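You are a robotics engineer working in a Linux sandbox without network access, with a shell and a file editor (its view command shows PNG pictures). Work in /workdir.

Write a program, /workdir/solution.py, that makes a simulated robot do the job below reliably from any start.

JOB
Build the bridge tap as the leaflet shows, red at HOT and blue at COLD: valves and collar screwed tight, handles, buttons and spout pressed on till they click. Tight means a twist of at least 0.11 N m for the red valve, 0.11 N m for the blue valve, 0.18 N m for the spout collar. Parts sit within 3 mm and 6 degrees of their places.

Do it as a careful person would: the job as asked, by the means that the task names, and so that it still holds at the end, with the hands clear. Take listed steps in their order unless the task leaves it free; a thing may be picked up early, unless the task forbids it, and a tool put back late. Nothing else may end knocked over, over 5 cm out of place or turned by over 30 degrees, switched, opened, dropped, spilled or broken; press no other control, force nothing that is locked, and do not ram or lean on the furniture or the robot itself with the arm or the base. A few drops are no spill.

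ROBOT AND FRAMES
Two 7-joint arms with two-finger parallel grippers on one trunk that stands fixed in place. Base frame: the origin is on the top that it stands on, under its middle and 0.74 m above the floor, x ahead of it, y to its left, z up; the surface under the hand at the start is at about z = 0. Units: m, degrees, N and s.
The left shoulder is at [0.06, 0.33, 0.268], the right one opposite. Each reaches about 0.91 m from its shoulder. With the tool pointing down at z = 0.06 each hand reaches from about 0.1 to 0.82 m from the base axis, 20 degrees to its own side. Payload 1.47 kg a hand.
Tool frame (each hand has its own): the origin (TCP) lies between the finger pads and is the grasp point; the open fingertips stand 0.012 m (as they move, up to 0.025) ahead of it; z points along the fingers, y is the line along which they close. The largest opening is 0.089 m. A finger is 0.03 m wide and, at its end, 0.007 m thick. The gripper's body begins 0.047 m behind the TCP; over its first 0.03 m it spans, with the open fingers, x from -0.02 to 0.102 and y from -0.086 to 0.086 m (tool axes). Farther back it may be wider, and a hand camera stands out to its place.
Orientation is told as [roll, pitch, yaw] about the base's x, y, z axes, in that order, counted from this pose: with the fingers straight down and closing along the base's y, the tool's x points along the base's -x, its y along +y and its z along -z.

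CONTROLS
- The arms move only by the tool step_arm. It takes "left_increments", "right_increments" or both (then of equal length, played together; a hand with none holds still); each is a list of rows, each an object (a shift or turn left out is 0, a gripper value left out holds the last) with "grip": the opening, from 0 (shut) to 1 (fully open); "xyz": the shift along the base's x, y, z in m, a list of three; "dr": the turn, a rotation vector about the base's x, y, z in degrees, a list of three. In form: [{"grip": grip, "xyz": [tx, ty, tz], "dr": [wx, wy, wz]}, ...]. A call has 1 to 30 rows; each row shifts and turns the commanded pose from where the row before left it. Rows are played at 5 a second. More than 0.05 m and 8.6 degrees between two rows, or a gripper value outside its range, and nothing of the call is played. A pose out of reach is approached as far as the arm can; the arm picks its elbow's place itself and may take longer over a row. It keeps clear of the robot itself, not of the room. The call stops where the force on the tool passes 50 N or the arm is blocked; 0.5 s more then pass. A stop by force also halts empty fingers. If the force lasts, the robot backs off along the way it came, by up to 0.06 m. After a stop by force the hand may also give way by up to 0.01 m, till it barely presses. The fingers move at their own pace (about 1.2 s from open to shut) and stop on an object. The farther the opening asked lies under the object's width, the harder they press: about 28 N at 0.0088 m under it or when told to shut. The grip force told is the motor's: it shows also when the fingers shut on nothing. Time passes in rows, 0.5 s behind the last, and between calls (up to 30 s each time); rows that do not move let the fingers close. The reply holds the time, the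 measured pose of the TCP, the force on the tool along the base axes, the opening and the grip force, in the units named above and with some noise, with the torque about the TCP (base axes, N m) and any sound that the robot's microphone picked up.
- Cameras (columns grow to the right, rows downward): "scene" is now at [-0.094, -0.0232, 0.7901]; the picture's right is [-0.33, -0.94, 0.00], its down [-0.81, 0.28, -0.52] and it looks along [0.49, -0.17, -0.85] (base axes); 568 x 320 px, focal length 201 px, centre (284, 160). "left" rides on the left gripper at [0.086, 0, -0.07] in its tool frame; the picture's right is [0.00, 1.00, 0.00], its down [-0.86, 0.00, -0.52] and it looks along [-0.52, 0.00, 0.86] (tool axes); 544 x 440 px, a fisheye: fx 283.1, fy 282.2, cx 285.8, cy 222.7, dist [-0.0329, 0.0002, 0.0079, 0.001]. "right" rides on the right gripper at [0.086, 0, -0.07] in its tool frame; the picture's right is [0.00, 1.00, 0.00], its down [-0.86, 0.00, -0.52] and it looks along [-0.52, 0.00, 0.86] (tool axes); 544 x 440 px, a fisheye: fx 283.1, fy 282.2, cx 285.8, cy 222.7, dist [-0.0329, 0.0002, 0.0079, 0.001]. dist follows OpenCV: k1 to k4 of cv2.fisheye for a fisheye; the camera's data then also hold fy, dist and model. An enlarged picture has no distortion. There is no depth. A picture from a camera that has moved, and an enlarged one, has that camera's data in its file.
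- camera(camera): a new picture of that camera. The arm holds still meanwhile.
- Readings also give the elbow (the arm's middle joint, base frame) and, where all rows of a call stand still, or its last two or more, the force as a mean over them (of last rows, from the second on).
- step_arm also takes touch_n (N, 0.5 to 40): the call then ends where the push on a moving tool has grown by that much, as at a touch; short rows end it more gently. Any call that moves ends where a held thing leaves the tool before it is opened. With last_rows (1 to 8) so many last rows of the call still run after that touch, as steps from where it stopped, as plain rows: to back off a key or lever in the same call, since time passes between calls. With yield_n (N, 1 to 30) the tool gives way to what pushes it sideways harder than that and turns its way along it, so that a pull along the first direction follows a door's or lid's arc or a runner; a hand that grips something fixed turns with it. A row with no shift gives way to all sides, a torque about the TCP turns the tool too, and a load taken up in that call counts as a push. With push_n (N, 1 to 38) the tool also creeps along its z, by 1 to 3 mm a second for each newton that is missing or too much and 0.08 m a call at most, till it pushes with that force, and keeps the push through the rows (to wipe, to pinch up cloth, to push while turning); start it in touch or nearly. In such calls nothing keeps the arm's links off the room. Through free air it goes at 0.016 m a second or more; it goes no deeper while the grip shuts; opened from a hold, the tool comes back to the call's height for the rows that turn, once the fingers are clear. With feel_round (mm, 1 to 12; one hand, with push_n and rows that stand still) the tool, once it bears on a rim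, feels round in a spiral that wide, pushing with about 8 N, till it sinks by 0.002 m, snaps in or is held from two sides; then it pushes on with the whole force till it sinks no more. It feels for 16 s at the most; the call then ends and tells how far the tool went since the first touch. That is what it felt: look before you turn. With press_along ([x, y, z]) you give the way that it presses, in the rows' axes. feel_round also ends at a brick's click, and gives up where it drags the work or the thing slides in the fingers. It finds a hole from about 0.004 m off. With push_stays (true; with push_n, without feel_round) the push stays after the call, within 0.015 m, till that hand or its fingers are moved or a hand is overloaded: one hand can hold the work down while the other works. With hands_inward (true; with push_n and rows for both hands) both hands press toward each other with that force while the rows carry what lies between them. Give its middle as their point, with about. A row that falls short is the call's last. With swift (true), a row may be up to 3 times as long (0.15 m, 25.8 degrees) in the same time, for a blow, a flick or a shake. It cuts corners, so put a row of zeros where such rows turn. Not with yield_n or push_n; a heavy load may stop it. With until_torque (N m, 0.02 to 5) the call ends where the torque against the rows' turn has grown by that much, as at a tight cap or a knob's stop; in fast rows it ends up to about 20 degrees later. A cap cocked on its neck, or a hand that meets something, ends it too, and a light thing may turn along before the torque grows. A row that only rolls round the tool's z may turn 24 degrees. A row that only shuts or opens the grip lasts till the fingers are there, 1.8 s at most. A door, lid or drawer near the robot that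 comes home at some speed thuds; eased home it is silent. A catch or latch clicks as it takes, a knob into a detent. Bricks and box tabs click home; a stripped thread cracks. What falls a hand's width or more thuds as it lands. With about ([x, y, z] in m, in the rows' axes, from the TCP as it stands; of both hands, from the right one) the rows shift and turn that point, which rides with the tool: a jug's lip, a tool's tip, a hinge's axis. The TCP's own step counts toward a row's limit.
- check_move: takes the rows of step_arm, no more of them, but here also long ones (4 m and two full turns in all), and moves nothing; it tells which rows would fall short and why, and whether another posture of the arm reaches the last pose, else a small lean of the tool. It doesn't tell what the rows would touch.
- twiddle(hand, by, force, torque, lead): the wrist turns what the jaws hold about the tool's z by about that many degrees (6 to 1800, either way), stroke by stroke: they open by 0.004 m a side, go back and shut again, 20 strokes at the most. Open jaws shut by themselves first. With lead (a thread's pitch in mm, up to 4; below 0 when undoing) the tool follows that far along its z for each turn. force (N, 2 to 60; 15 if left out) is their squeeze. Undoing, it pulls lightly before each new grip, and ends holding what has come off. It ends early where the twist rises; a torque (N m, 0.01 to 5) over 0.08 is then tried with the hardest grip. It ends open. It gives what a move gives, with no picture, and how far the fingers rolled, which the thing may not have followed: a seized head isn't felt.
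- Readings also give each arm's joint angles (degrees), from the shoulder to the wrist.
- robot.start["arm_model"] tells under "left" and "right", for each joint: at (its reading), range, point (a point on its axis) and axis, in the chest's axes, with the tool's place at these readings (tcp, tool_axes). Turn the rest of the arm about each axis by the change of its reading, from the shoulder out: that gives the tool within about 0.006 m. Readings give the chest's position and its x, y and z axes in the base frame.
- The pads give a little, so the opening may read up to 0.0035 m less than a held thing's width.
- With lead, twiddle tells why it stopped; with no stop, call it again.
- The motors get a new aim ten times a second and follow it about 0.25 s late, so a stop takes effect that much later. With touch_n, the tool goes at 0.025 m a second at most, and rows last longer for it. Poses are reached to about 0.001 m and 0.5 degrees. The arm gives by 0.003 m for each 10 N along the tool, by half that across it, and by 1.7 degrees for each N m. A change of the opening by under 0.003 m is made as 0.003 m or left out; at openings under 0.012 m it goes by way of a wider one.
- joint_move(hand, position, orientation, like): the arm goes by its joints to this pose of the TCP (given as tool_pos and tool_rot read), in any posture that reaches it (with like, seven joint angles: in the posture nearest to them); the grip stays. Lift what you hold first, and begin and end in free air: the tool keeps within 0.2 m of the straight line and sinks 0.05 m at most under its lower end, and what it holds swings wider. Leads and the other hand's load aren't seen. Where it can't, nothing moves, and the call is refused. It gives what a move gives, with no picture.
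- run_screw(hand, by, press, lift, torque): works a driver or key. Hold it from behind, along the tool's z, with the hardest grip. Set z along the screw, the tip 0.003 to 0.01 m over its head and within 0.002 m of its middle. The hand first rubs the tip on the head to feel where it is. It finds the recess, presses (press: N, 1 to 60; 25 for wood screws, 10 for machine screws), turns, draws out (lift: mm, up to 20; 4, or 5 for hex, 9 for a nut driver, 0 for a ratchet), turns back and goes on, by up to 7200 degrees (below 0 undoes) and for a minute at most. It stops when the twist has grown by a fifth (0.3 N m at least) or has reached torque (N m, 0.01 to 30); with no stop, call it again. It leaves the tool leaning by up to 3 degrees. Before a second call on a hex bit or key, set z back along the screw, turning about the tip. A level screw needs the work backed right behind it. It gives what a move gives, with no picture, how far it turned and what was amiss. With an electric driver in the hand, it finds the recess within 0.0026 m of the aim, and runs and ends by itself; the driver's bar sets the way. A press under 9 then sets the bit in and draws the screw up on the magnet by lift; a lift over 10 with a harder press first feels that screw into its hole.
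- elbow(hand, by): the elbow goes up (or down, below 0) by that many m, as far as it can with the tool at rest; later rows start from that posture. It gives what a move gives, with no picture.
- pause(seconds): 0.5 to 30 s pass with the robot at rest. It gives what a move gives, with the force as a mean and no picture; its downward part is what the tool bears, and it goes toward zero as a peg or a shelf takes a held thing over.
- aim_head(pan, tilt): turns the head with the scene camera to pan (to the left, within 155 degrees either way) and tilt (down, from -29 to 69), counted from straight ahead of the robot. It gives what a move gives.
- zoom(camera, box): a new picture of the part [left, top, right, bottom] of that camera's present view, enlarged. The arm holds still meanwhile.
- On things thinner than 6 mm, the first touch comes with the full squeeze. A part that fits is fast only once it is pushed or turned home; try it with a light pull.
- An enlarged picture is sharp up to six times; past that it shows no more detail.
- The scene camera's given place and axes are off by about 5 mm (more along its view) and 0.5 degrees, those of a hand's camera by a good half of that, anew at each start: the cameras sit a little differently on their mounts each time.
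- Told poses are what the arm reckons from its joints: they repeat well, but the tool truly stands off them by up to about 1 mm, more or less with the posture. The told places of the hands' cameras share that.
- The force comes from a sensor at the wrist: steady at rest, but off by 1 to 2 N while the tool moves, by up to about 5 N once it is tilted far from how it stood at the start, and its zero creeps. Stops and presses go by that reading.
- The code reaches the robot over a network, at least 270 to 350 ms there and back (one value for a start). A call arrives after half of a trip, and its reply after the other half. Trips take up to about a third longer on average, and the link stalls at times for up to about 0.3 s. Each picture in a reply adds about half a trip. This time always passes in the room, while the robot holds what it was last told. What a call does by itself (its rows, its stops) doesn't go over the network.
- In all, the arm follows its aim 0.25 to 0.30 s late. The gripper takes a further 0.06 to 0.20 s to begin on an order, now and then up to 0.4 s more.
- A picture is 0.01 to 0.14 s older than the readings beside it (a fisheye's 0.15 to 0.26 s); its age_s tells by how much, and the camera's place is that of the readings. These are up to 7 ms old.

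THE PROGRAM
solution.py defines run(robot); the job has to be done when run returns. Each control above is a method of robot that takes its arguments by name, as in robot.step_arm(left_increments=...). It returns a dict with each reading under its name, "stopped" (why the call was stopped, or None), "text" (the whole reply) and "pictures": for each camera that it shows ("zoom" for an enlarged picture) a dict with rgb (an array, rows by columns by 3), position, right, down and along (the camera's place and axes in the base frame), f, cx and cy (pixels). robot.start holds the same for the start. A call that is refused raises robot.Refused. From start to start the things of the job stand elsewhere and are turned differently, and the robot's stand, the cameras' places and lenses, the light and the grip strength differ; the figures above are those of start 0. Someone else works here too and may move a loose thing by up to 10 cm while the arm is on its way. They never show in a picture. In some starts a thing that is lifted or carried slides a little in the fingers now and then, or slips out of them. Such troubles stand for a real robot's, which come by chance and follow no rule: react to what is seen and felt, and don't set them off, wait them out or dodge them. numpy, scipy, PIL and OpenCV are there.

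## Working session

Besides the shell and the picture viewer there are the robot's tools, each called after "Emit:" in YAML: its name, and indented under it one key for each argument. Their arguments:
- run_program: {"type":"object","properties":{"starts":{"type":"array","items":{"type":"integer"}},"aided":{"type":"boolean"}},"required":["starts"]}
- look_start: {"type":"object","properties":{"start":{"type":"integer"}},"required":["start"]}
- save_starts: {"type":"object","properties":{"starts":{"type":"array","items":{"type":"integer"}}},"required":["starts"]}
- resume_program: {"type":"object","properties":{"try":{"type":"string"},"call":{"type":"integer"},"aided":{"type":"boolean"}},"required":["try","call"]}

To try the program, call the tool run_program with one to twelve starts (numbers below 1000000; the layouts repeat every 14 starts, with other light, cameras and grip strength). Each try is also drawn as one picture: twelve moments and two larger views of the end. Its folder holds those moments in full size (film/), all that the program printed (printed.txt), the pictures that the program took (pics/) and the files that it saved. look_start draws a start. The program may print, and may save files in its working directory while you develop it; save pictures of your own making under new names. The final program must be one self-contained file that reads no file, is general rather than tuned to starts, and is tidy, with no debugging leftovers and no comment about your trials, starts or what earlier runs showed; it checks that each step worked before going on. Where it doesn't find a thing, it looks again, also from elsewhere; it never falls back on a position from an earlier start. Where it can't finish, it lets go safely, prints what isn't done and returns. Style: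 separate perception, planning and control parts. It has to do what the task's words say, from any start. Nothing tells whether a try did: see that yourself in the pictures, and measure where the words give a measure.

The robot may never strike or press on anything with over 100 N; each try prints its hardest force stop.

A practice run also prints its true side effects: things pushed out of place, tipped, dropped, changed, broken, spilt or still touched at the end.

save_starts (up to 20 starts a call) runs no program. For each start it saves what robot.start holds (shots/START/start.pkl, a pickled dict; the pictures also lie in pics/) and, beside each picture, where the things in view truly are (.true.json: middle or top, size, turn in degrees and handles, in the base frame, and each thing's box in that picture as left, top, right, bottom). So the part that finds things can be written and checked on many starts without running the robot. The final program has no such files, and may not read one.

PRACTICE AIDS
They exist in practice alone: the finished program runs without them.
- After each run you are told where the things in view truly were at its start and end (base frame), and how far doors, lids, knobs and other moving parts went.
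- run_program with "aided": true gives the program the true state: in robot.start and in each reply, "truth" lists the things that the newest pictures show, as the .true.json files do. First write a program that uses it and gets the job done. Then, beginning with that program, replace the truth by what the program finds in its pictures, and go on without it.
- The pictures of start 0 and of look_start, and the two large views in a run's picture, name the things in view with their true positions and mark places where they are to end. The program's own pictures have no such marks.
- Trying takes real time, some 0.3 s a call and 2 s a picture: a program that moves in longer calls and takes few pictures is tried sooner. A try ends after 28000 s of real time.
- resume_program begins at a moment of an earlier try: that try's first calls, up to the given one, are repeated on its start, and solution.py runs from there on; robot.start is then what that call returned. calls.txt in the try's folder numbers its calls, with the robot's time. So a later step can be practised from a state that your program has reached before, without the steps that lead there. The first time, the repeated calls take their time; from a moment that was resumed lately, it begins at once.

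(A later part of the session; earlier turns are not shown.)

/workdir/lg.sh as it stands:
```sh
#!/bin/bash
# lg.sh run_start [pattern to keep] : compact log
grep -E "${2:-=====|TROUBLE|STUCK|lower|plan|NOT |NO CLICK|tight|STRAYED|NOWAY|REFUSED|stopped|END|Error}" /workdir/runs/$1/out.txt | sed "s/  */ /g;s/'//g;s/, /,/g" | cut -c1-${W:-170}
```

Emit:
run_program:
  starts: [0,1,2,3,4,5,6,7,8,9,10,11]

```text
start 0: the program ran to its end; ended at 1445 s after 862 calls; force stops 0; side effects: none; picture: runs/026_start0/film.png
truly, at the start (base frame, m): valve shroud middle [0.413, -0.673, 0.016], turned -138.0 degrees; valve shroud middle [0.315, -0.503, 0.016], turned 49.0 degrees; nylon bush middle [0.271, -0.341, 0.013], turned -16.0 degrees; red valve middle [0.173, -0.208, 0.012], turned -105.0 degrees; cross handle middle [0.067, -0.176, 0.011], turned -37.0 degrees; red index button middle [0.294, -0.117, 0.008], turned -53.0 degrees; blue valve middle [0.138, -0.073, 0.012], turned -141.0 degrees; cross handle middle [0.125, 0.043, 0.011], turned -45.0 degrees; blue index button middle [0.303, -0.062, 0.008], turned 56.0 degrees; spout collar middle [0.413, -0.165, 0.013], turned -97.0 degrees; swan neck spout middle [0.719, -0.425, 0.092], turned 45.0 degrees; leaflet middle [0.534, -0.062, 0.133], turned -47.0 degrees; valve block middle [0.141, -0.141, 0.01], turned -45.0 degrees; spout block middle [0.703, -0.41, 0.02], turned 45.0 degrees
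truly, at the end (base frame, m): valve shroud middle [0.277, -0.233, 0.131], turned -33.0 degrees; valve shroud middle [0.404, -0.361, 0.131], turned 32.0 degrees; nylon bush middle [0.34, -0.297, 0.127], turned 167.0 degrees; red valve middle [0.276, -0.233, 0.128], turned 5.0 degrees; cross handle middle [0.276, -0.233, 0.161], turned 45.0 degrees; red index button middle [0.276, -0.233, 0.175], turned -64.0 degrees; blue valve middle [0.403, -0.361, 0.128], turned -174.0 degrees; cross handle middle [0.403, -0.361, 0.161], turned -135.0 degrees; blue index button middle [0.403, -0.361, 0.175], turned -14.0 degrees; spout collar middle [0.339, -0.297, 0.133], turned 170.0 degrees; swan neck spout middle [0.304, -0.332, 0.199], turned -45.0 degrees
The tap is built.

start 1: the program ran to its end; ended at 1197 s after 703 calls; force stops 0; side effects: none; picture: runs/026_start1/film.png
truly, at the start (base frame, m): valve shroud middle [0.108, -0.185, 0.016], turned 39.0 degrees; valve shroud middle [0.371, -0.097, 0.016], turned 42.0 degrees; nylon bush middle [0.535, -0.325, 0.013], turned 41.0 degrees; red valve middle [0.113, 0.092, 0.012], turned -107.0 degrees; cross handle middle [0.226, 0.371, 0.011], turned -83.0 degrees; red index button middle [0.299, 0.042, 0.008], turned -1.0 degrees; blue valve middle [0.115, 0.192, 0.012], turned -179.0 degrees; cross handle middle [0.379, 0.111, 0.011], turned 74.0 degrees; blue index button middle [0.291, 0.095, 0.008], turned -177.0 degrees; spout collar middle [0.305, -0.199, 0.013], turned 147.0 degrees; swan neck spout middle [0.219, -0.471, 0.092], turned -35.0 degrees; leaflet middle [0.573, 0.011, 0.133], turned -81.0 degrees; spout block middle [0.231, -0.453, 0.02], turned -35.0 degrees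; valve block middle [0.2, 0.2, 0.01], turned -90.0 degrees
truly, at the end (base frame, m): valve shroud middle [0.23, 0.04, 0.131], turned 19.0 degrees; valve shroud middle [0.231, -0.14, 0.131], turned 21.0 degrees; nylon bush middle [0.23, -0.05, 0.127], turned 100.0 degrees; red valve middle [0.23, 0.04, 0.128], turned -126.0 degrees; cross handle middle [0.23, -0.14, 0.161], turned 0.0 degrees; red index button middle [0.23, 0.04, 0.175], turned -8.0 degrees; blue valve middle [0.23, -0.14, 0.128], turned -78.0 degrees; cross handle middle [0.23, 0.04, 0.161], turned 90.0 degrees; blue index button middle [0.23, -0.14, 0.175], turned -156.0 degrees; spout collar middle [0.23, -0.05, 0.132], turned 168.0 degrees; swan neck spout middle [0.181, -0.052, 0.199], turned -88.0 degrees; spout block middle [0.232, -0.454, 0.02], turned -35.0 degrees
The tap is built.

start 2: the program ran to its end; ended at 2436 s after 1394 calls; force stops 0; side effects: none; picture: runs/026_start2/film.png
truly, at the start (base frame, m): valve shroud middle [0.189, -0.573, 0.016], turned 59.0 degrees; valve shroud middle [0.388, -0.447, 0.016], turned 158.0 degrees; nylon bush middle [0.188, -0.452, 0.013], turned 63.0 degrees; red valve middle [0.12, 0.01, 0.012], turned -49.0 degrees; cross handle middle [0.203, 0.194, 0.011], turned 30.0 degrees; red index button middle [0.396, -0.056, 0.008], turned 78.0 degrees; blue valve middle [0.18, 0.077, 0.012], turned 78.0 degrees; cross handle middle [0.382, 0.031, 0.011], turned 180.0 degrees; blue index button middle [0.28, -0.018, 0.008], turned -91.0 degrees; spout collar middle [0.307, -0.355, 0.013], turned -40.0 degrees; swan neck spout middle [0.32, -0.667, 0.092], turned 29.0 degrees; spout block middle [0.309,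 -0.648, 0.02], turned 29.0 degrees; valve block middle [0.202, 0.005, 0.01], turned -100.0 degrees; leaflet middle [0.57, -0.151, 0.133], turned -92.0 degrees
truly, at the end (base frame, m): valve shroud middle [0.23, -0.159, 0.131], turned 163.0 degrees; valve shroud middle [0.229, -0.34, 0.131], turned -164.0 degrees; nylon bush middle [0.188, -0.452, 0.013], turned 63.0 degrees; red valve middle [0.23, -0.16, 0.128], turned 21.0 degrees; cross handle middle [0.23, -0.16, 0.161], turned 0.0 degrees; red index button middle [0.23, -0.16, 0.175], turned 60.0 degrees; blue valve middle [0.23, -0.34, 0.128], turned -64.0 degrees; cross handle middle [0.23, -0.34, 0.161], turned -90.0 degrees; blue index button middle [0.645, -0.37, 0.009], turned 25.0 degrees; spout collar middle [0.307, -0.355, 0.013], turned -40.0 degrees; swan neck spout middle [0.32, -0.667, 0.092], turned 29.0 degrees; leaflet middle [0.57, -0.151, 0.133], turned -92.0 degrees; valve block middle [0.202, 0.005, 0.01], turned -100.0 degrees
CRASH 0, in <lambda>
    new = lambda *a, **k: f(old, *a, **k)
                          ~^^^^^^^^^^^^^^
  File "solution.py", line 2724, in _
    if _D['troubles'] > 8: raise SystemError('too many troubles')
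                           ^^^^^^^^^^^^^^^^^^^^^^^^^^^^^^^^^^^^^^
SystemError: too many troubles

start 3: the program ran to its end; ended at 2292 s after 1231 calls; force stops 0; side effects: none; picture: runs/026_start3/film.png
truly, at the start (base frame, m): valve shroud middle [0.39, -0.142, 0.016], turned -138.0 degrees; valve shroud middle [0.599, -0.341, 0.016], turned 57.0 degrees; nylon bush middle [0.421, -0.445, 0.013], turned -55.0 degrees; red valve middle [0.223, -0.179, 0.012], turned 111.0 degrees; cross handle middle [0.028, -0.208, 0.011], turned 84.0 degrees; red index button middle [0.314, -0.072, 0.008], turned -61.0 degrees; blue valve middle [0.141, -0.056, 0.012], turned 37.0 degrees; cross handle middle [0.171, 0.032, 0.011], turned 55.0 degrees; blue index button middle [0.213, -0.066, 0.008], turned 149.0 degrees; spout collar middle [0.52, -0.412, 0.013], turned -120.0 degrees; swan neck spout middle [0.618, -0.562, 0.092], turned 23.0 degrees; leaflet middle [0.575, -0.031, 0.133], turned -28.0 degrees; valve block middle [0.133, -0.108, 0.01], turned -32.0 degrees
truly, at the end (base frame, m): valve shroud middle [0.404, -0.361, 0.131], turned 171.0 degrees; valve shroud middle [0.275, -0.233, 0.131], turned 75.0 degrees; nylon bush middle [0.339, -0.297, 0.127], turned -30.0 degrees; red valve middle [0.276, -0.233, 0.128], turned -137.0 degrees; cross handle middle [0.276, -0.233, 0.161], turned 45.0 degrees; red index button middle [0.276, -0.233, 0.175], turned -79.0 degrees; blue valve middle [0.403, -0.361, 0.128], turned -35.0 degrees; cross handle middle [0.403, -0.361, 0.161], turned -45.0 degrees; blue index button middle [0.403, -0.361, 0.175], turned 94.0 degrees; spout collar middle [0.339, -0.297, 0.133], turned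 -171.0 degrees; swan neck spout middle [0.267, -0.339, 0.057], turned -159.0 degrees; spout block middle [0.608, -0.541, 0.02], turned 23.0 degrees; leaflet middle [0.575, -0.031, 0.133], turned -28.0 degrees
CRASH 0, in <lambda>
    new = lambda *a, **k: f(old, *a, **k)
                          ~^^^^^^^^^^^^^^
  File "solution.py", line 2724, in _
    if _D['troubles'] > 8: raise SystemError('too many troubles')
                           ^^^^^^^^^^^^^^^^^^^^^^^^^^^^^^^^^^^^^^
SystemError: too many troubles

start 4: the program ran to its end; ended at 1244 s after 751 calls; force stops 0; side effects: none; picture: runs/026_start4/film.png
truly, at the start (base frame, m): valve shroud middle [0.159, -0.151, 0.016], turned 4.0 degrees; valve shroud middle [0.178, -0.378, 0.016], turned -108.0 degrees; nylon bush middle [0.147, -0.098, 0.013], turned -77.0 degrees; red valve middle [0.12, 0.173, 0.012], turned -142.0 degrees; cross handle middle [0.191, 0.393, 0.011], turned -107.0 degrees; red index button middle [0.309, 0.017, 0.008], turned -170.0 degrees; blue valve middle [0.264, 0.226, 0.012], turned -2.0 degrees; cross handle middle [0.282, 0.297, 0.011], turned -61.0 degrees; blue index button middle [0.305, 0.136, 0.008], turned -6.0 degrees; spout collar middle [0.298, -0.271, 0.013], turned -148.0 degrees; swan neck spout middle [0.361, -0.427, 0.092], turned -27.0 degrees; leaflet middle [0.54, -0.07, 0.133], turned -87.0 degrees; valve block middle [0.2, 0.2, 0.01], turned -90.0 degrees
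truly, at the end (base frame, m): valve shroud middle [0.23, -0.14, 0.131], turned -16.0 degrees; valve shroud middle [0.23, 0.04, 0.131], turned -128.0 degrees; nylon bush middle [0.23, -0.05, 0.127], turned -58.0 degrees; red valve middle [0.23, 0.04, 0.128], turned -129.0 degrees; cross handle middle [0.23, -0.14, 0.161], turned -91.0 degrees; red index button middle [0.23, 0.04, 0.175], turned 164.0 degrees; blue valve middle [0.23, -0.14, 0.128], turned -26.0 degrees; cross handle middle [0.23, 0.04, 0.161], turned -90.0 degrees; blue index button middle [0.23, -0.14, 0.175], turned -32.0 degrees; spout collar middle [0.23, -0.05, 0.133], turned -163.0 degrees; swan neck spout middle [0.181, -0.05, 0.199], turned -90.0 degrees
The tap is built.

start 5: the program ran to its end; ended at 1155 s after 682 calls; force stops 0; side effects: none; picture: runs/026_start5/film.png
truly, at the start (base frame, m): valve shroud middle [0.006, -0.539, 0.016], turned -163.0 degrees; valve shroud middle [0.056, -0.176, 0.016], turned 7.0 degrees; nylon bush middle [0.389, -0.366, 0.013], turned 46.0 degrees; red valve middle [0.212, 0.037, 0.041], turned -95.0 degrees; cross handle middle [0.095, 0.207, 0.011], turned 19.0 degrees; red index button middle [0.28, 0.078, 0.008], turned -87.0 degrees; blue valve middle [0.127, 0.092, 0.012], turned 116.0 degrees; cross handle middle [0.457, 0.145, 0.011], turned 69.0 degrees; blue index button middle [0.406, 0.072, 0.008], turned -68.0 degrees; spout collar middle [0.292, -0.344, 0.013], turned -136.0 degrees; swan neck spout middle [0.262, -0.579, 0.092], turned -21.0 degrees; spout block middle [0.27, -0.558, 0.02], turned -21.0 degrees; leaflet middle [0.548, -0.243, 0.133], turned -93.0 degrees; valve block middle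 [0.214, 0.065, 0.01], turned -95.0 degrees
truly, at the end (base frame, m): valve shroud middle [0.23, -0.061, 0.131], turned -26.0 degrees; valve shroud middle [0.23, -0.24, 0.131], turned 127.0 degrees; nylon bush middle [0.23, -0.15, 0.127], turned 106.0 degrees; red valve middle [0.23, -0.06, 0.128], turned -96.0 degrees; cross handle middle [0.23, -0.06, 0.161], turned -90.0 degrees; red index button middle [0.23, -0.06, 0.175], turned -108.0 degrees; blue valve middle [0.23, -0.24, 0.128], turned -53.0 degrees; cross handle middle [0.23, -0.24, 0.161], turned 90.0 degrees; blue index button middle [0.23, -0.24, 0.175], turned 174.0 degrees; spout collar middle [0.23, -0.15, 0.133], turned -106.0 degrees; swan neck spout middle [0.181, -0.15, 0.199], turned -89.0 degrees; spout block middle [0.269, -0.557, 0.02], turned -20.0 degrees
The tap is built.

start 6: the program ran to its end; ended at 2513 s after 1502 calls; force stops 0; side effects: bt spout on the floor; picture: runs/026_start6/film.png
truly, at the start (base frame, m): valve shroud middle [0.207, -0.257, 0.016], turned -38.0 degrees; valve shroud middle [0.351, -0.069, 0.016], turned 45.0 degrees; nylon bush middle [0.253, -0.468, 0.013], turned 16.0 degrees; red valve middle [0.08, 0.135, 0.012], turned 32.0 degrees; cross handle middle [0.209, 0.378, 0.011], turned 112.0 degrees; red index button middle [0.322, 0.192, 0.008], turned 164.0 degrees; blue valve middle [0.053, 0.221, 0.012], turned -68.0 degrees; cross handle middle [0.35, 0.389, 0.011], turned 128.0 degrees; blue index button middle [0.353, 0.233, 0.008], turned -3.0 degrees; spout collar middle [0.323, -0.227, 0.013], turned 165.0 degrees; swan neck spout middle [0.384, -0.395, 0.092], turned 37.0 degrees; leaflet middle [0.502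, 0.052, 0.133], turned -87.0 degrees; spout block middle [0.371, -0.377, 0.02], turned 37.0 degrees
truly, at the end (base frame, m): valve shroud middle [0.231, 0.04, 0.131], turned -98.0 degrees; valve shroud middle [0.231, -0.14, 0.131], turned 26.0 degrees; nylon bush middle [0.231, -0.049, 0.127], turned 33.0 degrees; red valve middle [0.23, 0.04, 0.128], turned -120.0 degrees; cross handle middle [0.23, 0.04, 0.161], turned 90.0 degrees; red index button middle [0.23, 0.04, 0.175], turned 143.0 degrees; blue valve middle [0.23, -0.14, 0.128], turned 87.0 degrees; cross handle middle [0.23, -0.14, 0.161], turned 0.0 degrees; blue index button middle [0.23, -0.14, 0.175], turned 55.0 degrees; spout collar middle [0.23, -0.05, 0.133], turned 149.0 degrees; swan neck spout middle [-0.144, 0.057, -0.728], turned -6.0 degrees
Stopped because the swan neck spout was not found. Not done: swan neck spout.

start 7: the program ran to its end; ended at 1809 s after 1074 calls; force stops 0; side effects: none; picture: runs/026_start7/film.png
truly, at the start (base frame, m): valve shroud middle [0.128, -0.615, 0.016], turned 63.0 degrees; valve shroud middle [0.086, -0.458, 0.016], turned 165.0 degrees; nylon bush middle [0.38, -0.43, 0.013], turned -54.0 degrees; red valve middle [0.128, -0.072, 0.012], turned -173.0 degrees; cross handle middle [0.171, 0.145, 0.011], turned 37.0 degrees; red index button middle [0.275, -0.01, 0.008], turned 16.0 degrees; blue valve middle [0.146, -0.001, 0.012], turned -18.0 degrees; cross handle middle [0.278, 0.1, 0.011], turned -9.0 degrees; blue index button middle [0.313, -0.022, 0.008], turned 179.0 degrees; spout collar middle [0.292, -0.445, 0.013], turned -168.0 degrees; swan neck spout middle [0.371, -0.635, 0.092], turned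 -3.0 degrees; leaflet middle [0.487, -0.167, 0.133], turned -84.0 degrees; valve block middle [0.2, 0.0, 0.01], turned -90.0 degrees
truly, at the end (base frame, m): valve shroud middle [0.23, -0.34, 0.131], turned -175.0 degrees; valve shroud middle [0.229, -0.16, 0.131], turned -15.0 degrees; nylon bush middle [0.231, -0.25, 0.127], turned 119.0 degrees; red valve middle [0.23, -0.16, 0.128], turned -2.0 degrees; cross handle middle [0.23, -0.16, 0.161], turned -90.0 degrees; red index button middle [0.23, -0.16, 0.175], turned -1.0 degrees; blue valve middle [0.23, -0.34, 0.128], turned -46.0 degrees; cross handle middle [0.23, -0.34, 0.161], turned 180.0 degrees; blue index button middle [0.23, -0.34, 0.175], turned -85.0 degrees; spout collar middle [0.23, -0.25, 0.133], turned 135.0 degrees; swan neck spout middle [0.181, -0.251, 0.199], turned -89.0 degrees; leaflet middle [0.493, -0.163, 0.133], turned -85.0 degrees; valve block middle [0.2, 0.0, 0.01], turned -90.0 degrees
The tap is built.

start 8: the program did not end by itself; ended at 65 s after 45 calls; force stops 0; side effects: none; picture: runs/026_start8/film.png
truly, at the start (base frame, m): valve shroud middle [0.469, -0.286, 0.016], turned 77.0 degrees; valve shroud middle [0.563, -0.299, 0.016], turned -111.0 degrees; nylon bush middle [0.367, -0.61, 0.013], turned 139.0 degrees; red valve middle [0.186, -0.214, 0.012], turned 123.0 degrees; cross handle middle [0.013, -0.197, 0.011], turned -112.0 degrees; red index button middle [0.308, -0.02, 0.008], turned 40.0 degrees; blue valve middle [0.087, -0.152, 0.041], turned -36.0 degrees; cross handle middle [0.137, 0.053, 0.011], turned 90.0 degrees; blue index button middle [0.116, -0.069, 0.008], turned 69.0 degrees; spout collar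 middle [0.444, -0.483, 0.013], turned -122.0 degrees; swan neck spout middle [0.732, -0.44, 0.092], turned 83.0 degrees; leaflet middle [0.549, -0.021, 0.133], turned -59.0 degrees; spout block middle [0.71, -0.437, 0.02], turned 83.0 degrees
truly, at the end (base frame, m): valve shroud middle [0.469, -0.286, 0.016], turned 77.0 degrees; valve shroud middle [0.563, -0.299, 0.016], turned -111.0 degrees; nylon bush middle [0.367, -0.61, 0.013], turned 139.0 degrees; red valve middle [0.186, -0.214, 0.012], turned 123.0 degrees; cross handle middle [0.013, -0.197, 0.011], turned -112.0 degrees; red index button middle [0.308, -0.02, 0.008], turned 40.0 degrees; blue valve middle [0.087, -0.152, 0.041], turned -36.0 degrees; cross handle middle [0.137, 0.053, 0.011], turned 90.0 degrees; blue index button middle [0.116, -0.069, 0.008], turned 69.0 degrees; spout collar middle [0.444, -0.483, 0.013], turned -122.0 degrees; swan neck spout middle [0.732, -0.44, 0.092], turned 83.0 degrees; spout block middle [0.71, -0.437, 0.02], turned 83.0 degrees

start 9: the program ran to its end; ended at 234 s after 122 calls; force stops 0; side effects: none; picture: runs/026_start9/film.png
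truly, at the start (base frame, m): valve shroud middle [0.421, -0.497, 0.016], turned 9.0 degrees; valve shroud middle [0.09, -0.718, 0.016], turned 24.0 degrees; nylon bush middle [0.117, -0.629, 0.013], turned 83.0 degrees; red valve middle [0.161, -0.067, 0.014], turned -154.0 degrees; cross handle middle [0.221, 0.141, 0.011], turned -136.0 degrees; red index button middle [0.32, -0.152, 0.008], turned -61.0 degrees; blue valve middle [0.218, 0.003, 0.012], turned 15.0 degrees; cross handle middle [0.371, 0.081, 0.011], turned 64.0 degrees; blue index button middle [0.313, -0.004, 0.008], turned -74.0 degrees; spout collar middle [0.183, -0.48, 0.013], turned 55.0 degrees; swan neck spout middle [0.359, -0.621, 0.092], turned -34.0 degrees; leaflet middle [0.57, -0.216, 0.133], turned -109.0 degrees; valve block middle [0.18, -0.017, 0.01], turned -66.0 degrees; spout block middle [0.372, -0.603, 0.02], turned -34.0 degrees
truly, at the end (base frame, m): valve shroud middle [0.421, -0.497, 0.016], turned 9.0 degrees; valve shroud middle [0.09, -0.718, 0.016], turned 24.0 degrees; nylon bush middle [0.117, -0.629, 0.013], turned 83.0 degrees; red valve middle [0.161, -0.067, 0.014], turned -154.0 degrees; cross handle middle [0.221, 0.141, 0.011], turned -136.0 degrees; red index button middle [0.32, -0.152, 0.008], turned -61.0 degrees; blue valve middle [0.218, 0.003, 0.012], turned 15.0 degrees; cross handle middle [0.371, 0.081, 0.011], turned 64.0 degrees; blue index button middle [0.313, -0.004, 0.008], turned -74.0 degrees; spout collar middle [0.183, -0.48, 0.013], turned 55.0 degrees; swan neck spout middle [0.359, -0.621, 0.092], turned -34.0 degrees
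Stopped because the red valve cannot be reached. Not done: red valve at HOT, blue valve at COLD, valve shroud at HOT, valve shroud at COLD, cross handle at HOT, cross handle at COLD, red index button at HOT, blue index button at COLD, nylon bush, spout collar, swan neck spout.

start 10: the program ran to its end; ended at 1214 s after 765 calls; force stops 1, the hardest at 50 N; side effects: none; picture: runs/026_start10/film.png
truly, at the start (base frame, m): valve shroud middle [0.161, -0.06, 0.016], turned 126.0 degrees; valve shroud middle [0.346, -0.181, 0.016], turned -164.0 degrees; nylon bush middle [0.155, -0.212, 0.013], turned -19.0 degrees; red valve middle [0.141, 0.142, 0.012], turned -26.0 degrees; cross handle middle [0.29, 0.396, 0.011], turned 110.0 degrees; red index button middle [0.141, 0.004, 0.008], turned 96.0 degrees; blue valve middle [0.275, 0.291, 0.012], turned 28.0 degrees; cross handle middle [0.407, 0.347, 0.011], turned 66.0 degrees; blue index button middle [0.354, 0.252, 0.008], turned -123.0 degrees; spout collar middle [0.199, -0.324, 0.013], turned -38.0 degrees; swan neck spout middle [0.356, -0.465, 0.092], turned 14.0 degrees; leaflet middle [0.556, -0.026, 0.133], turned -101.0 degrees; valve block middle [0.259, 0.223, 0.01], turned -67.0 degrees
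truly, at the end (base frame, m): valve shroud middle [0.23, 0.039, 0.131], turned 146.0 degrees; valve shroud middle [0.231, -0.14, 0.131], turned 177.0 degrees; nylon bush middle [0.155, -0.212, 0.013], turned -19.0 degrees; red valve middle [0.23, 0.04, 0.128], turned -139.0 degrees; cross handle middle [0.23, -0.14, 0.161], turned -90.0 degrees; red index button middle [0.23, 0.04, 0.175], turned 115.0 degrees; blue valve middle [0.23, -0.14, 0.128], turned -60.0 degrees; cross handle middle [0.23, 0.04, 0.161], turned 0.0 degrees; blue index button middle [0.23, -0.14, 0.175], turned 179.0 degrees; spout collar middle [0.199, -0.324, 0.013], turned -38.0 degrees; swan neck spout middle [0.356, -0.465, 0.092], turned 14.0 degrees; spout block middle [0.35, -0.444, 0.02], turned 14.0 degrees
Stopped because the blue index button at COLD did not click. Not done: blue index button at COLD, nylon bush, spout collar, swan neck spout.

start 11: the program ran to its end; ended at 1693 s after 973 calls; force stops 0; side effects: none; picture: runs/026_start11/film.png
truly, at the start (base frame, m): valve shroud middle [0.308, -0.295, 0.016], turned -93.0 degrees; valve shroud middle [0.089, -0.664, 0.016], turned 180.0 degrees; nylon bush middle [0.181, -0.491, 0.013], turned 1.0 degrees; red valve middle [0.105, -0.072, 0.012], turned -35.0 degrees; cross handle middle [0.172, 0.173, 0.011], turned 58.0 degrees; red index button middle [0.305, -0.091, 0.008], turned 160.0 degrees; blue valve middle [0.118, -0.014, 0.012], turned -149.0 degrees; cross handle middle [0.376, 0.07, 0.011], turned -27.0 degrees; blue index button middle [0.241, -0.096, 0.008], turned 171.0 degrees; spout collar middle [0.297, -0.407, 0.013], turned 65.0 degrees; swan neck spout middle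 [0.259, -0.687, 0.092], turned 6.0 degrees; leaflet middle [0.466, -0.224, 0.133], turned -84.0 degrees; valve block middle [0.2, 0.0, 0.01], turned -90.0 degrees; spout block middle [0.256, -0.665, 0.02], turned 6.0 degrees
truly, at the end (base frame, m): valve shroud middle [0.23, -0.34, 0.131], turned -27.0 degrees; valve shroud middle [0.23, -0.16, 0.131], turned -43.0 degrees; nylon bush middle [0.23, -0.25, 0.127], turned -141.0 degrees; red valve middle [0.23, -0.16, 0.128], turned -41.0 degrees; cross handle middle [0.23, -0.34, 0.161], turned 178.0 degrees; red index button middle [0.23, -0.16, 0.175], turned 158.0 degrees; blue valve middle [0.23, -0.34, 0.128], turned -40.0 degrees; cross handle middle [0.23, -0.16, 0.161], turned -90.0 degrees; blue index button middle [0.23, -0.34, 0.175], turned 73.0 degrees; spout collar middle [0.23, -0.25, 0.132], turned 87.0 degrees; swan neck spout middle [0.181, -0.25, 0.199], turned -90.0 degrees; leaflet middle [0.466, -0.224, 0.133], turned -84.0 degrees; valve block middle [0.2, 0.0, 0.01], turned -90.0 degrees
The tap is built.
```

```bash
cd /workdir && for s in 0 1 4 5 7 11; do echo "-- $s"; W=150 ./lg.sh 026_start$s "TROUBLE|STUCK|NOT |NO CLICK|STRAYED|NOWAY|REFUSED|stopped|END|Error"; done; echo; echo "-- 8"; tail -n 12 runs/026_start8/out.txt | cut -c1-200; cat runs/026_start8/printed.txt | tail -n 5 | cut -c1-300; ls runs/026_start8
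```

```text
-- 0
 112.2 REFUSED joint_move was refused: it found no way there; nothing moved
 112.2 REFUSED joint_move was refused: it found no way there; nothing moved
 543.6 STUCK r steps 9 foot [275.4 -233.9 117.2] off [0.5 -0.6 1.2] F [ 0.1 -0. 0. ]
 565.9 STUCK r steps 9 foot [274.2 -233.9 121.2] off [1.5 -0.8 5.2] F [-0.1 -0.2 0.1]
 589.8 STUCK r steps 9 foot [275.1 -233.5 124.0] off [1.0 -1.2 8.0] F [-0.1 -0.1 0.1]
 612.1 STUCK r steps 9 foot [274.8 -234.3 116.9] off [1.3 -0.3 0.9] F [-0.1 0.1 0.1]
 634.6 STUCK r steps 9 foot [275.0 -234.0 122.3] off [1.1 -0.6 6.3] F [0. 0. 0.2]
 656.7 STUCK r steps 9 foot [274.9 -233.7 120.2] off [1.2 -0.9 4.2] F [ 0. 0. -0.1]
 659.8 TROUBLE the valve shroud at HOT did not go in [install,bring,insert] call 385
1152.7 REFUSED joint_move was refused: it found no way there; nothing moved
1152.7 REFUSED joint_move was refused: it found no way there; nothing moved
1184.7 STUCK r steps 9 foot [340.9 -297.3 128.3] off [-0.7 0.5 9.3] F [0. 0.4 6.3]
1205.5 STUCK r steps 9 foot [340.9 -297.4 128.2] off [-0.7 0.6 9.2] F [-0. 0.3 6.7]
1225.9 STUCK r steps 9 foot [341.3 -296.1 128.4] off [-2.0 0.3 9.4] F [ 0. -0.8 6. ]
1445.0 END troubles 1
-- 1
 250.3 NOT THERE
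1027.0 stopped 602 stopped in row 5 (right hand): the held thing left the tool; the commanded pose is now the measured one
1027.0 TROUBLE the swan neck spout slipped out of the fingers [install,bring,pick,glide,move,play,checked] call 602
1121.5 STUCK r steps 9 foot [227.7 -47.5 124.6] off [0.1 -1.4 8.1] F [ 0.3 -0.5 -0.1]
1141.6 STUCK r steps 9 foot [227.3 -48.0 124.3] off [0.0 -0.8 7.8] F [-0.2 -0.5 0.1]
1161.6 STUCK r steps 9 foot [228.5 -48.0 124.5] off [-0.8 -0.9 8.0] F [ 0.1 -0.3 0.1]
1196.4 END troubles 1
-- 4
 100.4 NOWAY [ 78. 17. 10. 124. -30. 36. -92.] [ 42. 9. 3. 132. -10. 51. -24.] 1.3s [0.018 0.03 ]
 178.1 TROUBLE the red valve at HOT is not on its seat [install,bring,insert,check] call 103
 635.8 TROUBLE the cross handle did not come between the fingers as it should [install,bring,pick] call 372
 727.3 NO CLICK [239.7 -130.9 173.8] [ 0.4 -0.5 0.8]
 833.0 NO CLICK [231.6 40.2 212.6] [ 1.3 -0.6 1.6]
 834.5 TROUBLE the red index button at HOT did not click [install,press] call 500
 878.2 NO CLICK [234.1 39.8 210.4] [ 0.5 0.4 -0.8]
 880.5 TROUBLE the red index button at HOT did not click [install,press] call 531
1244.2 END troubles 4
-- 5
 303.8 TROUBLE the blue valve at COLD is not on its seat [install,bring,insert,check] call 179
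 504.0 NOWAY [-42. -15. -2. 105. -1. 88. 0.] [ 91. 20. 0. 118. -0. 43. -49.] 7.2s [0.03 0.0109]
1154.6 END troubles 1
-- 7
 536.1 STUCK r steps 9 foot [230.0 -159.6 122.0] off [1.3 0.5 6.0] F [-0. -0.4 0. ]
 558.2 STUCK r steps 9 foot [229.7 -159.8 120.6] off [1.7 0.6 4.6] F [0.2 0.1 0.1]
 581.7 STUCK r steps 9 foot [230.1 -159.9 126.2] off [1.5 1.1 10.2] F [ 0. -0.1 0.2]
 603.5 STUCK r steps 9 foot [230.1 -159.3 118.7] off [0.9 0.3 2.7] F [-0.3 -0.1 -0.2]
 625.9 STUCK r steps 9 foot [230.6 -160.6 120.4] off [1.4 1.6 4.4] F [0.1 0.1 0.1]
 647.8 STUCK r steps 9 foot [229.6 -159.2 125.3] off [1.4 -0.0 9.3] F [-0. 0.1 0.2]
 650.6 TROUBLE the valve shroud at HOT did not go in [install,bring,insert] call 384
 739.6 REFUSED joint_move was refused: it found no way there; nothing moved
 739.6 REFUSED joint_move was refused: it found no way there; nothing moved
 773.9 STUCK r steps 9 foot [230.5 -159.5 117.9] off [0.2 0.9 1.9] F [-0.5 0.1 0.3]
 797.1 STUCK r steps 9 foot [230.1 -159.8 121.0] off [0.8 0.6 5.0] F [-0.2 0.3 -0.2]
 819.0 STUCK r steps 9 foot [230.0 -159.9 124.5] off [0.9 0.4 8.5] F [-0.2 -0.2 0.5]
 907.4 STUCK l steps 9 foot [229.7 -340.4 119.7] off [-2.0 1.4 3.7] F [-0.4 0.3 0. ]
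1021.5 NO CLICK [230.5 -159.3 170.8] [ 0.3 0.1 -0.1]
1093.3 TROUBLE the cross handle did not come between the fingers as it should [install,bring,pick] call 640
1153.4 REFUSED joint_move was refused: it found no way there; nothing moved
1156.3 REFUSED joint_move was refused: it found no way there; nothing moved
1197.7 NO CLICK [231.1 -340.2 171.4] [0.4 0. 0.3]
1329.0 TROUBLE the blue index button cannot be set down as it is held [install,bring,insert,carry] call 788
1404.9 REFUSED joint_move was refused: it found no way there; nothing moved
1407.1 REFUSED joint_move was refused: it found no way there; nothing moved
1479.3 REFUSED joint_move was refused: it found no way there; nothing moved
1479.3 REFUSED joint_move was refused: it found no way there; nothing moved
1510.2 STUCK r steps 9 foot [230.9 -248.6 128.7] off [-0.3 0.1 9.7] F [0.4 1.5 5.5]
1761.0 REFUSED joint_move was refused: it found no way there; nothing moved
1763.6 REFUSED joint_move was refused: it found no way there; nothing moved
1763.6 REFUSED joint_move was refused: it found no way there; nothing moved
1808.0 NOWAY [ 74. -45. -11. 137. 160. -81. -112.] [-110. -15. 0. 105. 0. 88. 0.] 32.9s [0.0245 0.03 ]
1808.0 NOWAY [ 74. -45. -11. 137. 160. -81. -112.] [-110. -15. 0. 105. 0. 88. 0.] 33.9s [0.0245 0.03 ]
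1808.0 NOWAY [ 74. -45. -11. 137. 160. -81. -112.] [-110. -15. 0. 105. 0. 88. 0.] 29.5s [0.0245 0.03 ]
1808.0 NOWAY [ 74. -45. -11. 137. 160. -81. -112.] [-110. -15. 0. 105. 0. 88. 0.] 32.8s [0.0245 0.03 ]
1808.0 END troubles 3
-- 11
 246.5 NOT THERE
 355.9 TROUBLE the blue valve at COLD is not on its seat [install,bring,insert,check] call 203
 601.5 STUCK r steps 9 foot [228.9 -160.7 118.1] off [0.2 0.9 2.1] F [ 0. -0.1 0. ]
 623.8 STUCK r steps 9 foot [228.8 -159.7 118.5] off [-0.6 0.4 2.5] F [ 0.3 -0.1 -0.2]
 645.9 STUCK r steps 9 foot [229.5 -159.2 120.7] off [-0.9 0.9 4.7] F [-0.1 0.3 0.3]
 668.1 STUCK r steps 9 foot [228.6 -160.9 118.4] off [0.5 0.8 2.4] F [-0.1 0.4 0.4]
 731.6 TROUBLE the valve shroud cannot be set down as it is held [install,bring,insert,carry] call 423
 827.1 REFUSED joint_move was refused: it found no way there; nothing moved
 829.6 REFUSED joint_move was refused: it found no way there; nothing moved
 861.2 STUCK r steps 9 foot [229.0 -340.3 118.1] off [-0.3 0.4 2.1] F [ 0.2 -0.1 -0.1]
 883.6 STUCK r steps 9 foot [229.2 -340.1 118.7] off [-0.7 0.6 2.7] F [-0.4 0.1 0. ]
 905.8 STUCK r steps 9 foot [229.6 -339.8 121.2] off [-1.0 1.2 5.2] F [ 0.1 -0.1 0.1]
 928.0 STUCK r steps 9 foot [229.5 -340.0 121.4] off [-0.4 1.3 5.4] F [0.3 0. 0.2]
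1029.2 NO CLICK [229.9 -160.3 170.8] [-0.3 0. 0.5]
1398.7 REFUSED joint_move was refused: it found no way there; nothing moved
1398.7 REFUSED joint_move was refused: it found no way there; nothing moved
1692.4 NOWAY [ 12. -47. 4. 137. 8. 105. 15.] [-115. -15. 0. 105. 0. 88. 0.] 20.2s [0.0142 0.03 ]
1692.4 NOWAY [ 12. -47. 4. 137. 8. 105. 15.] [-115. -15. 0. 105. 0. 88. 0.] 17.1s [0.0142 0.03 ]
1692.4 NOWAY [ 12. -47. 4. 137. 8. 105. 15.] [-115. -15. 0. 105. 0. 88. 0.] 21.7s [0.0142 0.03 ]
1692.4 NOWAY [ 12. -47. 4. 137. 8. 105. 15.] [-115. -15. 0. 105. 0. 88. 0.] 21.3s [0.0142 0.03 ]
1692.4 END troubles 2

-- 8
  22.9 mount [-2.3 1.1 -2.8][0.0 -0.0 -0.0] 0.98
  50.5 mount [-1.3 -0.1 -3.3][-0.0 -0.0 0.1] 0.99
  50.5 fixtures None [548.3 -20.8]
calls.txt
film
film.png
moves.txt
out.txt
pics
printed.txt
solution.py
```

```bash
cd /workdir && grep -n "" runs/026_start0/moves.txt | awk -F: '$2+0>=305 && $2+0<=322' | cut -d: -f2- | sed 's/  */ /g' | cut -c1-330; echo; tail -n 4 runs/026_start8/calls.txt | cut -c1-200; ls runs/026_start8/pics | tail -n 3; cat runs/026_start8/printed.txt | head
```

```text
305 524.4 step r (2, {'xyz': [0.0001, -0.0001, -0.0052], 'dr': [-0.0606, 0.5712, 0.005]}) | [0.2885, -0.2336, 0.202] [0.2, -1.1, -175.0] lag [-0.5 -0.0 0.1][-0.2 0.0 0.0] F [0.2, -0.1, -0.5] M [0.03, 0.04, -0.02] 0.0365 27.9 [ 23. -45. 0. 158. 0. 68. 18.] 
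307 526.2 step r (1, {'xyz': [-0.0001, 0.0002, -0.0], 'dr': [-0.0192, 0.1828, 0.0007]}) | [0.2885, -0.2336, 0.2023] [0.2, -1.0, -175.0] lag [-0.4 -0.2 0.4][-0.2 -0.2 0.0] F [0.3, 0.0, -0.5] M [0.01, 0.05, -0.03] 0.0365 27.8 [ 23. -45. 0. 158. 0. 68. 18.] 
308 530.1 step r (20, {'xyz': [0.0, 0.0, -0.0029], 'dr': [0.0, 0.0, 0.0]}) {'touch_n': 3} | [0.2884, -0.2334, 0.1636] [0.2, -1.1, -175.0] lag [-0.5 0.0 20.2][-0.2 -0.1 0.0] F [-0.4, 0.6, 0.3] M [0.01, 0.03, -0.03] 0.0365 27.7 [ 22. -42. 0. 163. 0. 60. 18.] stopped in row 15 (right hand): the force on the tool changed by as much 
309 531.6 step r (3, {'xyz': [-0.0001, 0.0001, -0.0018], 'dr': [0.0, 0.0, 0.0]}) | [0.2884, -0.2332, 0.1634] [0.2, -1.1, -175.1] lag [-0.3 0.1 1.5][-0.2 -0.1 -0.1] F [-0.2, 1.3, 2.7] M [0.02, 0.09, -0.05] 0.0365 27.9 [ 22. -42. 0. 163. 0. 60. 18.] 
310 533.1 step r (3, {'xyz': [-0.0001, 0.0003, -0.0015], 'dr': [0.0, 0.0, 0.0]}) | [0.2879, -0.233, 0.1606] [0.2, -1.1, -175.0] lag [-0.7 0.0 0.3][-0.2 -0.1 0.0] F [0.2, 0.0, -0.6] M [0.03, 0.05, -0.03] 0.0365 28.5 [ 22. -42. 0. 163. 0. 60. 18.] 
311 534.7 step r (3, {'xyz': [-0.0, 0.0, -0.0018], 'dr': [0.0, 0.0, 0.0]}) | [0.2881, -0.2329, 0.1586] [0.2, -1.0, -175.0] lag [-0.5 0.1 0.1][-0.2 -0.2 0.0] F [-0.1, 0.2, -0.6] M [0.01, 0.02, -0.03] 0.0365 28.1 [ 22. -42. 0. 164. 0. 59. 18.] 
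312 536.1 step r (3, {'xyz': [-0.0001, 0.0, -0.0018], 'dr': [0.0, 0.0, 0.0]}) | [0.2883, -0.2331, 0.1573] [0.2, -1.0, -175.0] lag [-0.2 -0.1 0.6][-0.2 -0.2 0.0] F [0.1, -0.1, -0.4] M [0.03, 0.03, -0.03] 0.0365 27.9 [ 22. -41. 0. 164. 0. 59. 18.] 
313 537.6 step r (3, {'xyz': [-0.0, -0.0, -0.0018], 'dr': [0.0, 0.0, 0.0]}) | [0.2881, -0.2328, 0.1555] [0.2, -1.1, -175.0] lag [-0.4 0.2 0.6][-0.2 -0.1 0.0] F [0.3, -0.2, -0.6] M [0.04, 0.07, -0.03] 0.0365 28.0 [ 22. -41. 0. 164. 0. 58. 18.] 
314 539.1 step r (3, {'xyz': [0.0, -0.0, -0.0018], 'dr': [0.0, 0.0, 0.0]}) | [0.2882, -0.2328, 0.1536] [0.2, -1.0, -175.0] lag [-0.3 0.2 0.5][-0.2 -0.2 0.0] F [0.3, 0.0, -0.7] M [0.01, 0.06, -0.03] 0.0365 28.1 [ 22. -41. 0. 164. 0. 58. 18.] 
315 540.7 step r (3, {'xyz': [0.0, 0.0, -0.0018], 'dr': [0.0, 0.0, 0.0]}) | [0.2882, -0.2327, 0.1519] [0.2, -1.0, -175.0] lag [-0.3 0.3 0.6][-0.2 -0.2 0.0] F [0.2, -0.2, -0.5] M [0.05, 0.03, -0.03] 0.0365 28.1 [ 22. -41. 0. 164. 0. 58. 18.] 
316 542.2 step r (3, {'xyz': [-0.0, -0.0, -0.0018], 'dr': [0.0, 0.0, 0.0]}) | [0.2882, -0.2326, 0.15] [0.2, -1.0, -175.0] lag [-0.3 0.5 0.5][-0.2 -0.2 0.0] F [0.3, 0.1, -0.6] M [0.0, 0.05, -0.03] 0.0365 27.7 [ 22. -41. 0. 164. 0. 57. 18.] 
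317 543.6 step r (3, {'xyz': [0.0, 0.0, -0.0018], 'dr': [0.0, 0.0, 0.0]}) | [0.2883, -0.2327, 0.1474] [0.2, -1.1, -175.0] lag [-0.2 0.4 -0.3][-0.2 -0.1 0.0] F [0.2, 0.0, -0.5] M [0.01, 0.05, -0.03] 0.0365 27.7 [ 22. -40. 0. 165. 0. 57. 18.] 
318 546.8 step r (11, {'xyz': [0.0, 0.0, 0.0049], 'dr': [0.0, 0.0, 0.0]}) | [0.2882, -0.2329, 0.2019] [0.0, -1.4, -175.0] lag [-0.3 0.2 0.0][-0.0 0.2 -0.0] F [0.1, 0.1, -0.8] M [0.0, 0.02, -0.03] 0.0365 27.8 [ 22. -44. 0. 158. 1. 68. 17.] 
320 548.6 step r (1, {'xyz': [0.0003, -0.0003, -0.0003], 'dr': [-0.0008, 0.0494, -0.0039]}) | [0.2882, -0.2329, 0.2017] [0.0, -1.4, -175.0] lag [-0.6 0.5 0.1][-0.0 0.1 -0.0] F [0.2, -0.1, -0.6] M [0.03, 0.04, -0.03] 0.0365 27.7 [ 22. -44. 0. 158. 1. 68. 17.] 
321 552.5 step r (20, {'xyz': [0.0, 0.0, -0.0029], 'dr': [0.0, 0.0, 0.0]}) {'touch_n': 3} | [0.2886, -0.2332, 0.1635] [0.0, -1.4, -175.0] lag [-0.2 0.2 20.4][-0.0 0.1 -0.0] F [-0.5, -0.1, 0.4] M [0.06, 0.06, -0.03] 0.0365 28.0 [ 22. -42. 0. 163. 1. 60. 17.] stopped in row 15 (right hand): the force on the tool changed by as much
322 554.0 step r (3, {'xyz': [-0.0001, 0.0, -0.0018], 'dr': [0.0, 0.0, 0.0]}) | [0.2885, -0.2331, 0.1634] [-0.1, -1.4, -175.0] lag [-0.1 0.3 1.7][0.1 0.1 -0.0] F [-1.2, 0.0, 2.9] M [0.05, 0.09, -0.03] 0.0365 27.6 [ 22. -42. 0. 163. 1. 60. 17.] 

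42 63.6 s zoom
43 64.1 s zoom
44 64.6 s zoom
45 65.1 s zoom
054_zoom.png
056_zoom.json
056_zoom.png
```

```bash
cd /workdir && for s in 2 3 6 9 10; do echo "-- $s"; W=140 ./lg.sh 026_start$s "TROUBLE|STUCK|NOT |NO CLICK|STRAYED|NOWAY|stopped|END|Error|thud" | awk '{k=$2; if(k==p && (k=="STUCK"||k=="NOWAY")) {n++; next}; if(n) print "   ...x" n; n=0; p=k; print}'; done
```

```text
-- 2
 86.8 NOT THERE
 592.9 STUCK r steps 9 foot [229.7 -159.6 120.6] off [1.0 0.6 4.6] F [0. 0.2 0.4]
   ...x5
 709.7 TROUBLE the valve shroud at HOT did not go in [install,bring,insert] call 407
1000.6 TROUBLE the cross handle did not come between the fingers as it should [install,bring,pick] call 567
1220.4 stopped 696 stopped in row 5 (right hand): the held thing left the tool; the commanded pose is now the measured one
1220.4 TROUBLE the blue index button slipped out of the fingers [install,bring,pick,glide,move,play,checked] call 696
1292.7 heard thud F [0.7,-0.1,1.0]
1295.8 TROUBLE the blue index button at COLD is not on its seat [install,bring,insert,check] call 747
1490.3 STUCK r steps 9 foot [231.2 -339.1 175.2] off [0.2 -0.2 6.7] F [-0.8 -0.9 7.4]
   ...x5
1592.8 TROUBLE the blue index button at COLD did not go in [install,bring,insert] call 905
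1609.8 heard thud F [1.3,-0.2,0.7]
1778.8 TROUBLE the blue index button was not found [install,bring,locate] call 1021
1981.9 TROUBLE the blue index button was not found [install,bring,locate] call 1139
2212.4 TROUBLE the blue index button was not found [install,bring,locate] call 1265
2433.7 TROUBLE the blue index button was not found [install,bring,locate] call 1394
 if _D[troubles] > 8: raise SystemError(too many troubles)
SystemError: too many troubles
2433.7 END troubles 9
-- 3
 197.3 heard thud F [-0.1,-0.5,-0.5]
 200.8 TROUBLE the red valve at HOT is not on its seat [install,bring,insert,check] call 116
 650.3 NOT THERE
 718.8 STUCK r steps 9 foot [275.8 -234.0 122.9] off [-0.6 -0.4 6.9] F [ 0.2 -0.1 0. ]
   ...x3
 863.6 NOWAY [ -4. -21. -1. 144. -0. 57. -11.] [130. -37. 23. 153. -3. 88. 146.] 15.7s [0.0115 0.03 ]
1077.3 NO CLICK [403.5 -360.9 170.8] [ 0.3 -0.1 -1.7]
1201.9 NO CLICK [276.2 -235.0 212.0] [-0.2 0.6 1.5]
1203.5 TROUBLE the red index button at HOT did not click [install,press] call 669
1253.7 NO CLICK [277.2 -238.7 211.3] [-0.1 -0.1 0.3]
1255.4 TROUBLE the red index button at HOT did not click [install,press] call 702
1606.1 STUCK r steps 9 foot [339.2 -296.1 148.7] off [0.6 -0.6 32.2] F [ 0.3 -0.1 6.7]
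   ...x5
1717.3 TROUBLE the swan neck spout did not go in [install,bring,insert] call 981
1732.4 heard thud F [0.4,-0.1,-1.0]
1959.5 NOWAY [ -14. 18. 4. 89. 16. 98. -147.] [147. -37. 11. 147. -23. 82. 116.] 30.0s [0.03 0.03]
2007.5 TROUBLE the swan neck spout was not found [install,bring,locate] call 1118
2113.8 NOWAY [ 44. -20. 12. 141. 151. -68. -67.] [139. -33. 11. 145. -25. 76. 111.] 17.2s [0.03 0.03]
   ...x3
2113.8 TROUBLE the left arm found no way [install,bring,locate,look_wide,go_looking,send,travel] call 1175
2182.4 NOWAY [ -1. 10. -3. 113. -36. 60. 106.] [140. -11. 12. 105. -28. 95. 106.] 19.5s [0.0011 0.03 ]
   ...x3
2182.4 TROUBLE the right arm found no way [install,bring,locate,look_wide,go_looking,send,travel] call 1197
2236.8 NOWAY [ -4. 19. 4. 100. -36. 66. 107.] [143. 13. 3. 74. -20. 118. 140.] 16.1s [0.0012 0.021 ]
   ...x3
2236.8 TROUBLE the right arm found no way [install,bring,locate,look_wide,go_looking,send,travel] call 1214
2291.6 NOWAY [ -4. 16. 4. 105. -36. 64. 107.] [140. -11. 12. 105. -28. 95. 106.] 14.2s [0.0043 0.03 ]
   ...x3
2291.6 TROUBLE the right arm found no way [install,bring,locate,look_wide,go_looking,send,travel] call 1231
 if _D[troubles] > 8: raise SystemError(too many troubles)
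SystemError: too many troubles
2291.6 END troubles 9
-- 6
 282.3 NOWAY [-61. -15. 1. 105. 0. 88. -0.] [ 74. 27. 30. 114. -59. 52. 121.] 15.3s [0.03 0.0111]
   ...x2
 347.5 TROUBLE the blue valve did not come between the fingers as it should [install,bring,pick] call 190
 354.0 NOWAY [ 74. 24. 31. 115. -56. 54. 119.] [-60. -15. 0. 105. 0. 88. 0.] 8.1s [0.0023 0.03 ]
   ...x2
 647.4 STUCK l steps 9 foot [229.9 40.4 119.0] off [-1.2 0.3 3.0] F [-0.2 -0.1 -0.1]
1253.5 NO CLICK [179.8 -49.6 277.4] [ 0.4 0.4 -1.6]
1256.8 heard thud,thud F [0.5,0.2,0.3]
1258.0 TROUBLE the swan neck spout is not on its seat [install,bring,insert,check] call 723
1438.8 TROUBLE the swan neck spout was not found [install,bring,locate] call 847
1656.0 TROUBLE the swan neck spout was not found [install,bring,locate] call 983
1873.1 TROUBLE the swan neck spout was not found [install,bring,locate] call 1111
2087.6 TROUBLE the swan neck spout was not found [install,bring,locate] call 1237
2301.9 TROUBLE the swan neck spout was not found [install,bring,locate] call 1370
2497.8 TROUBLE the swan neck spout was not found [install,bring,locate] call 1496
2513.0 END troubles 8
-- 9
 68.9 TROUBLE the red valve cannot be reached [install,bring,choose] call 44
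 102.7 TROUBLE the red valve cannot be reached [install,bring,choose] call 59
 126.5 TROUBLE the red valve cannot be reached [install,bring,choose] call 70
 149.8 TROUBLE the red valve cannot be reached [install,bring,choose] call 81
 167.7 TROUBLE the red valve cannot be reached [install,bring,choose] call 91
 192.3 TROUBLE the red valve cannot be reached [install,bring,choose] call 103
 215.1 TROUBLE the red valve cannot be reached [install,bring,choose] call 115
 234.1 END troubles 7
-- 10
 468.4 STUCK l steps 9 foot [229.8 40.8 117.3] off [-0.8 0.5 1.3] F [-0.4 0.2 0.1]
   ...x4
 917.4 stopped 563 stopped in row 3 (left hand): the force on the tool passed its limit at 50 N (the readings are from after the stop); the 
 917.4 TROUBLE the left arm was stopped: stopped in row 3 (left hand): the force on the tool passed its limit at 50 N (the readings are from
 966.1 NO CLICK [231.1 -140.4 206.6] [1.4 0.6 1.3]
 967.6 TROUBLE the blue index button at COLD did not click [install,press] call 597
1014.3 NO CLICK [230.0 -140.9 206.4] [0.8 0.7 2.9]
1015.8 TROUBLE the blue index button at COLD did not click [install,press] call 630
1061.7 NO CLICK [230.6 -140.9 206.7] [1.7 1. 0.6]
1063.2 TROUBLE the blue index button at COLD did not click [install,press] call 663
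1109.0 NO CLICK [230.8 -140.5 206.8] [1.3 0.9 1.3]
1110.5 TROUBLE the blue index button at COLD did not click [install,press] call 695
1154.8 NO CLICK [231.8 -140.6 206.6] [0.9 0.7 1.2]
1156.3 TROUBLE the blue index button at COLD did not click [install,press] call 727
1202.9 NO CLICK [230.1 -140.1 206.7] [1.4 0.4 1.6]
1204.4 TROUBLE the blue index button at COLD did not click [install,press] call 760
1214.2 END troubles 7
```

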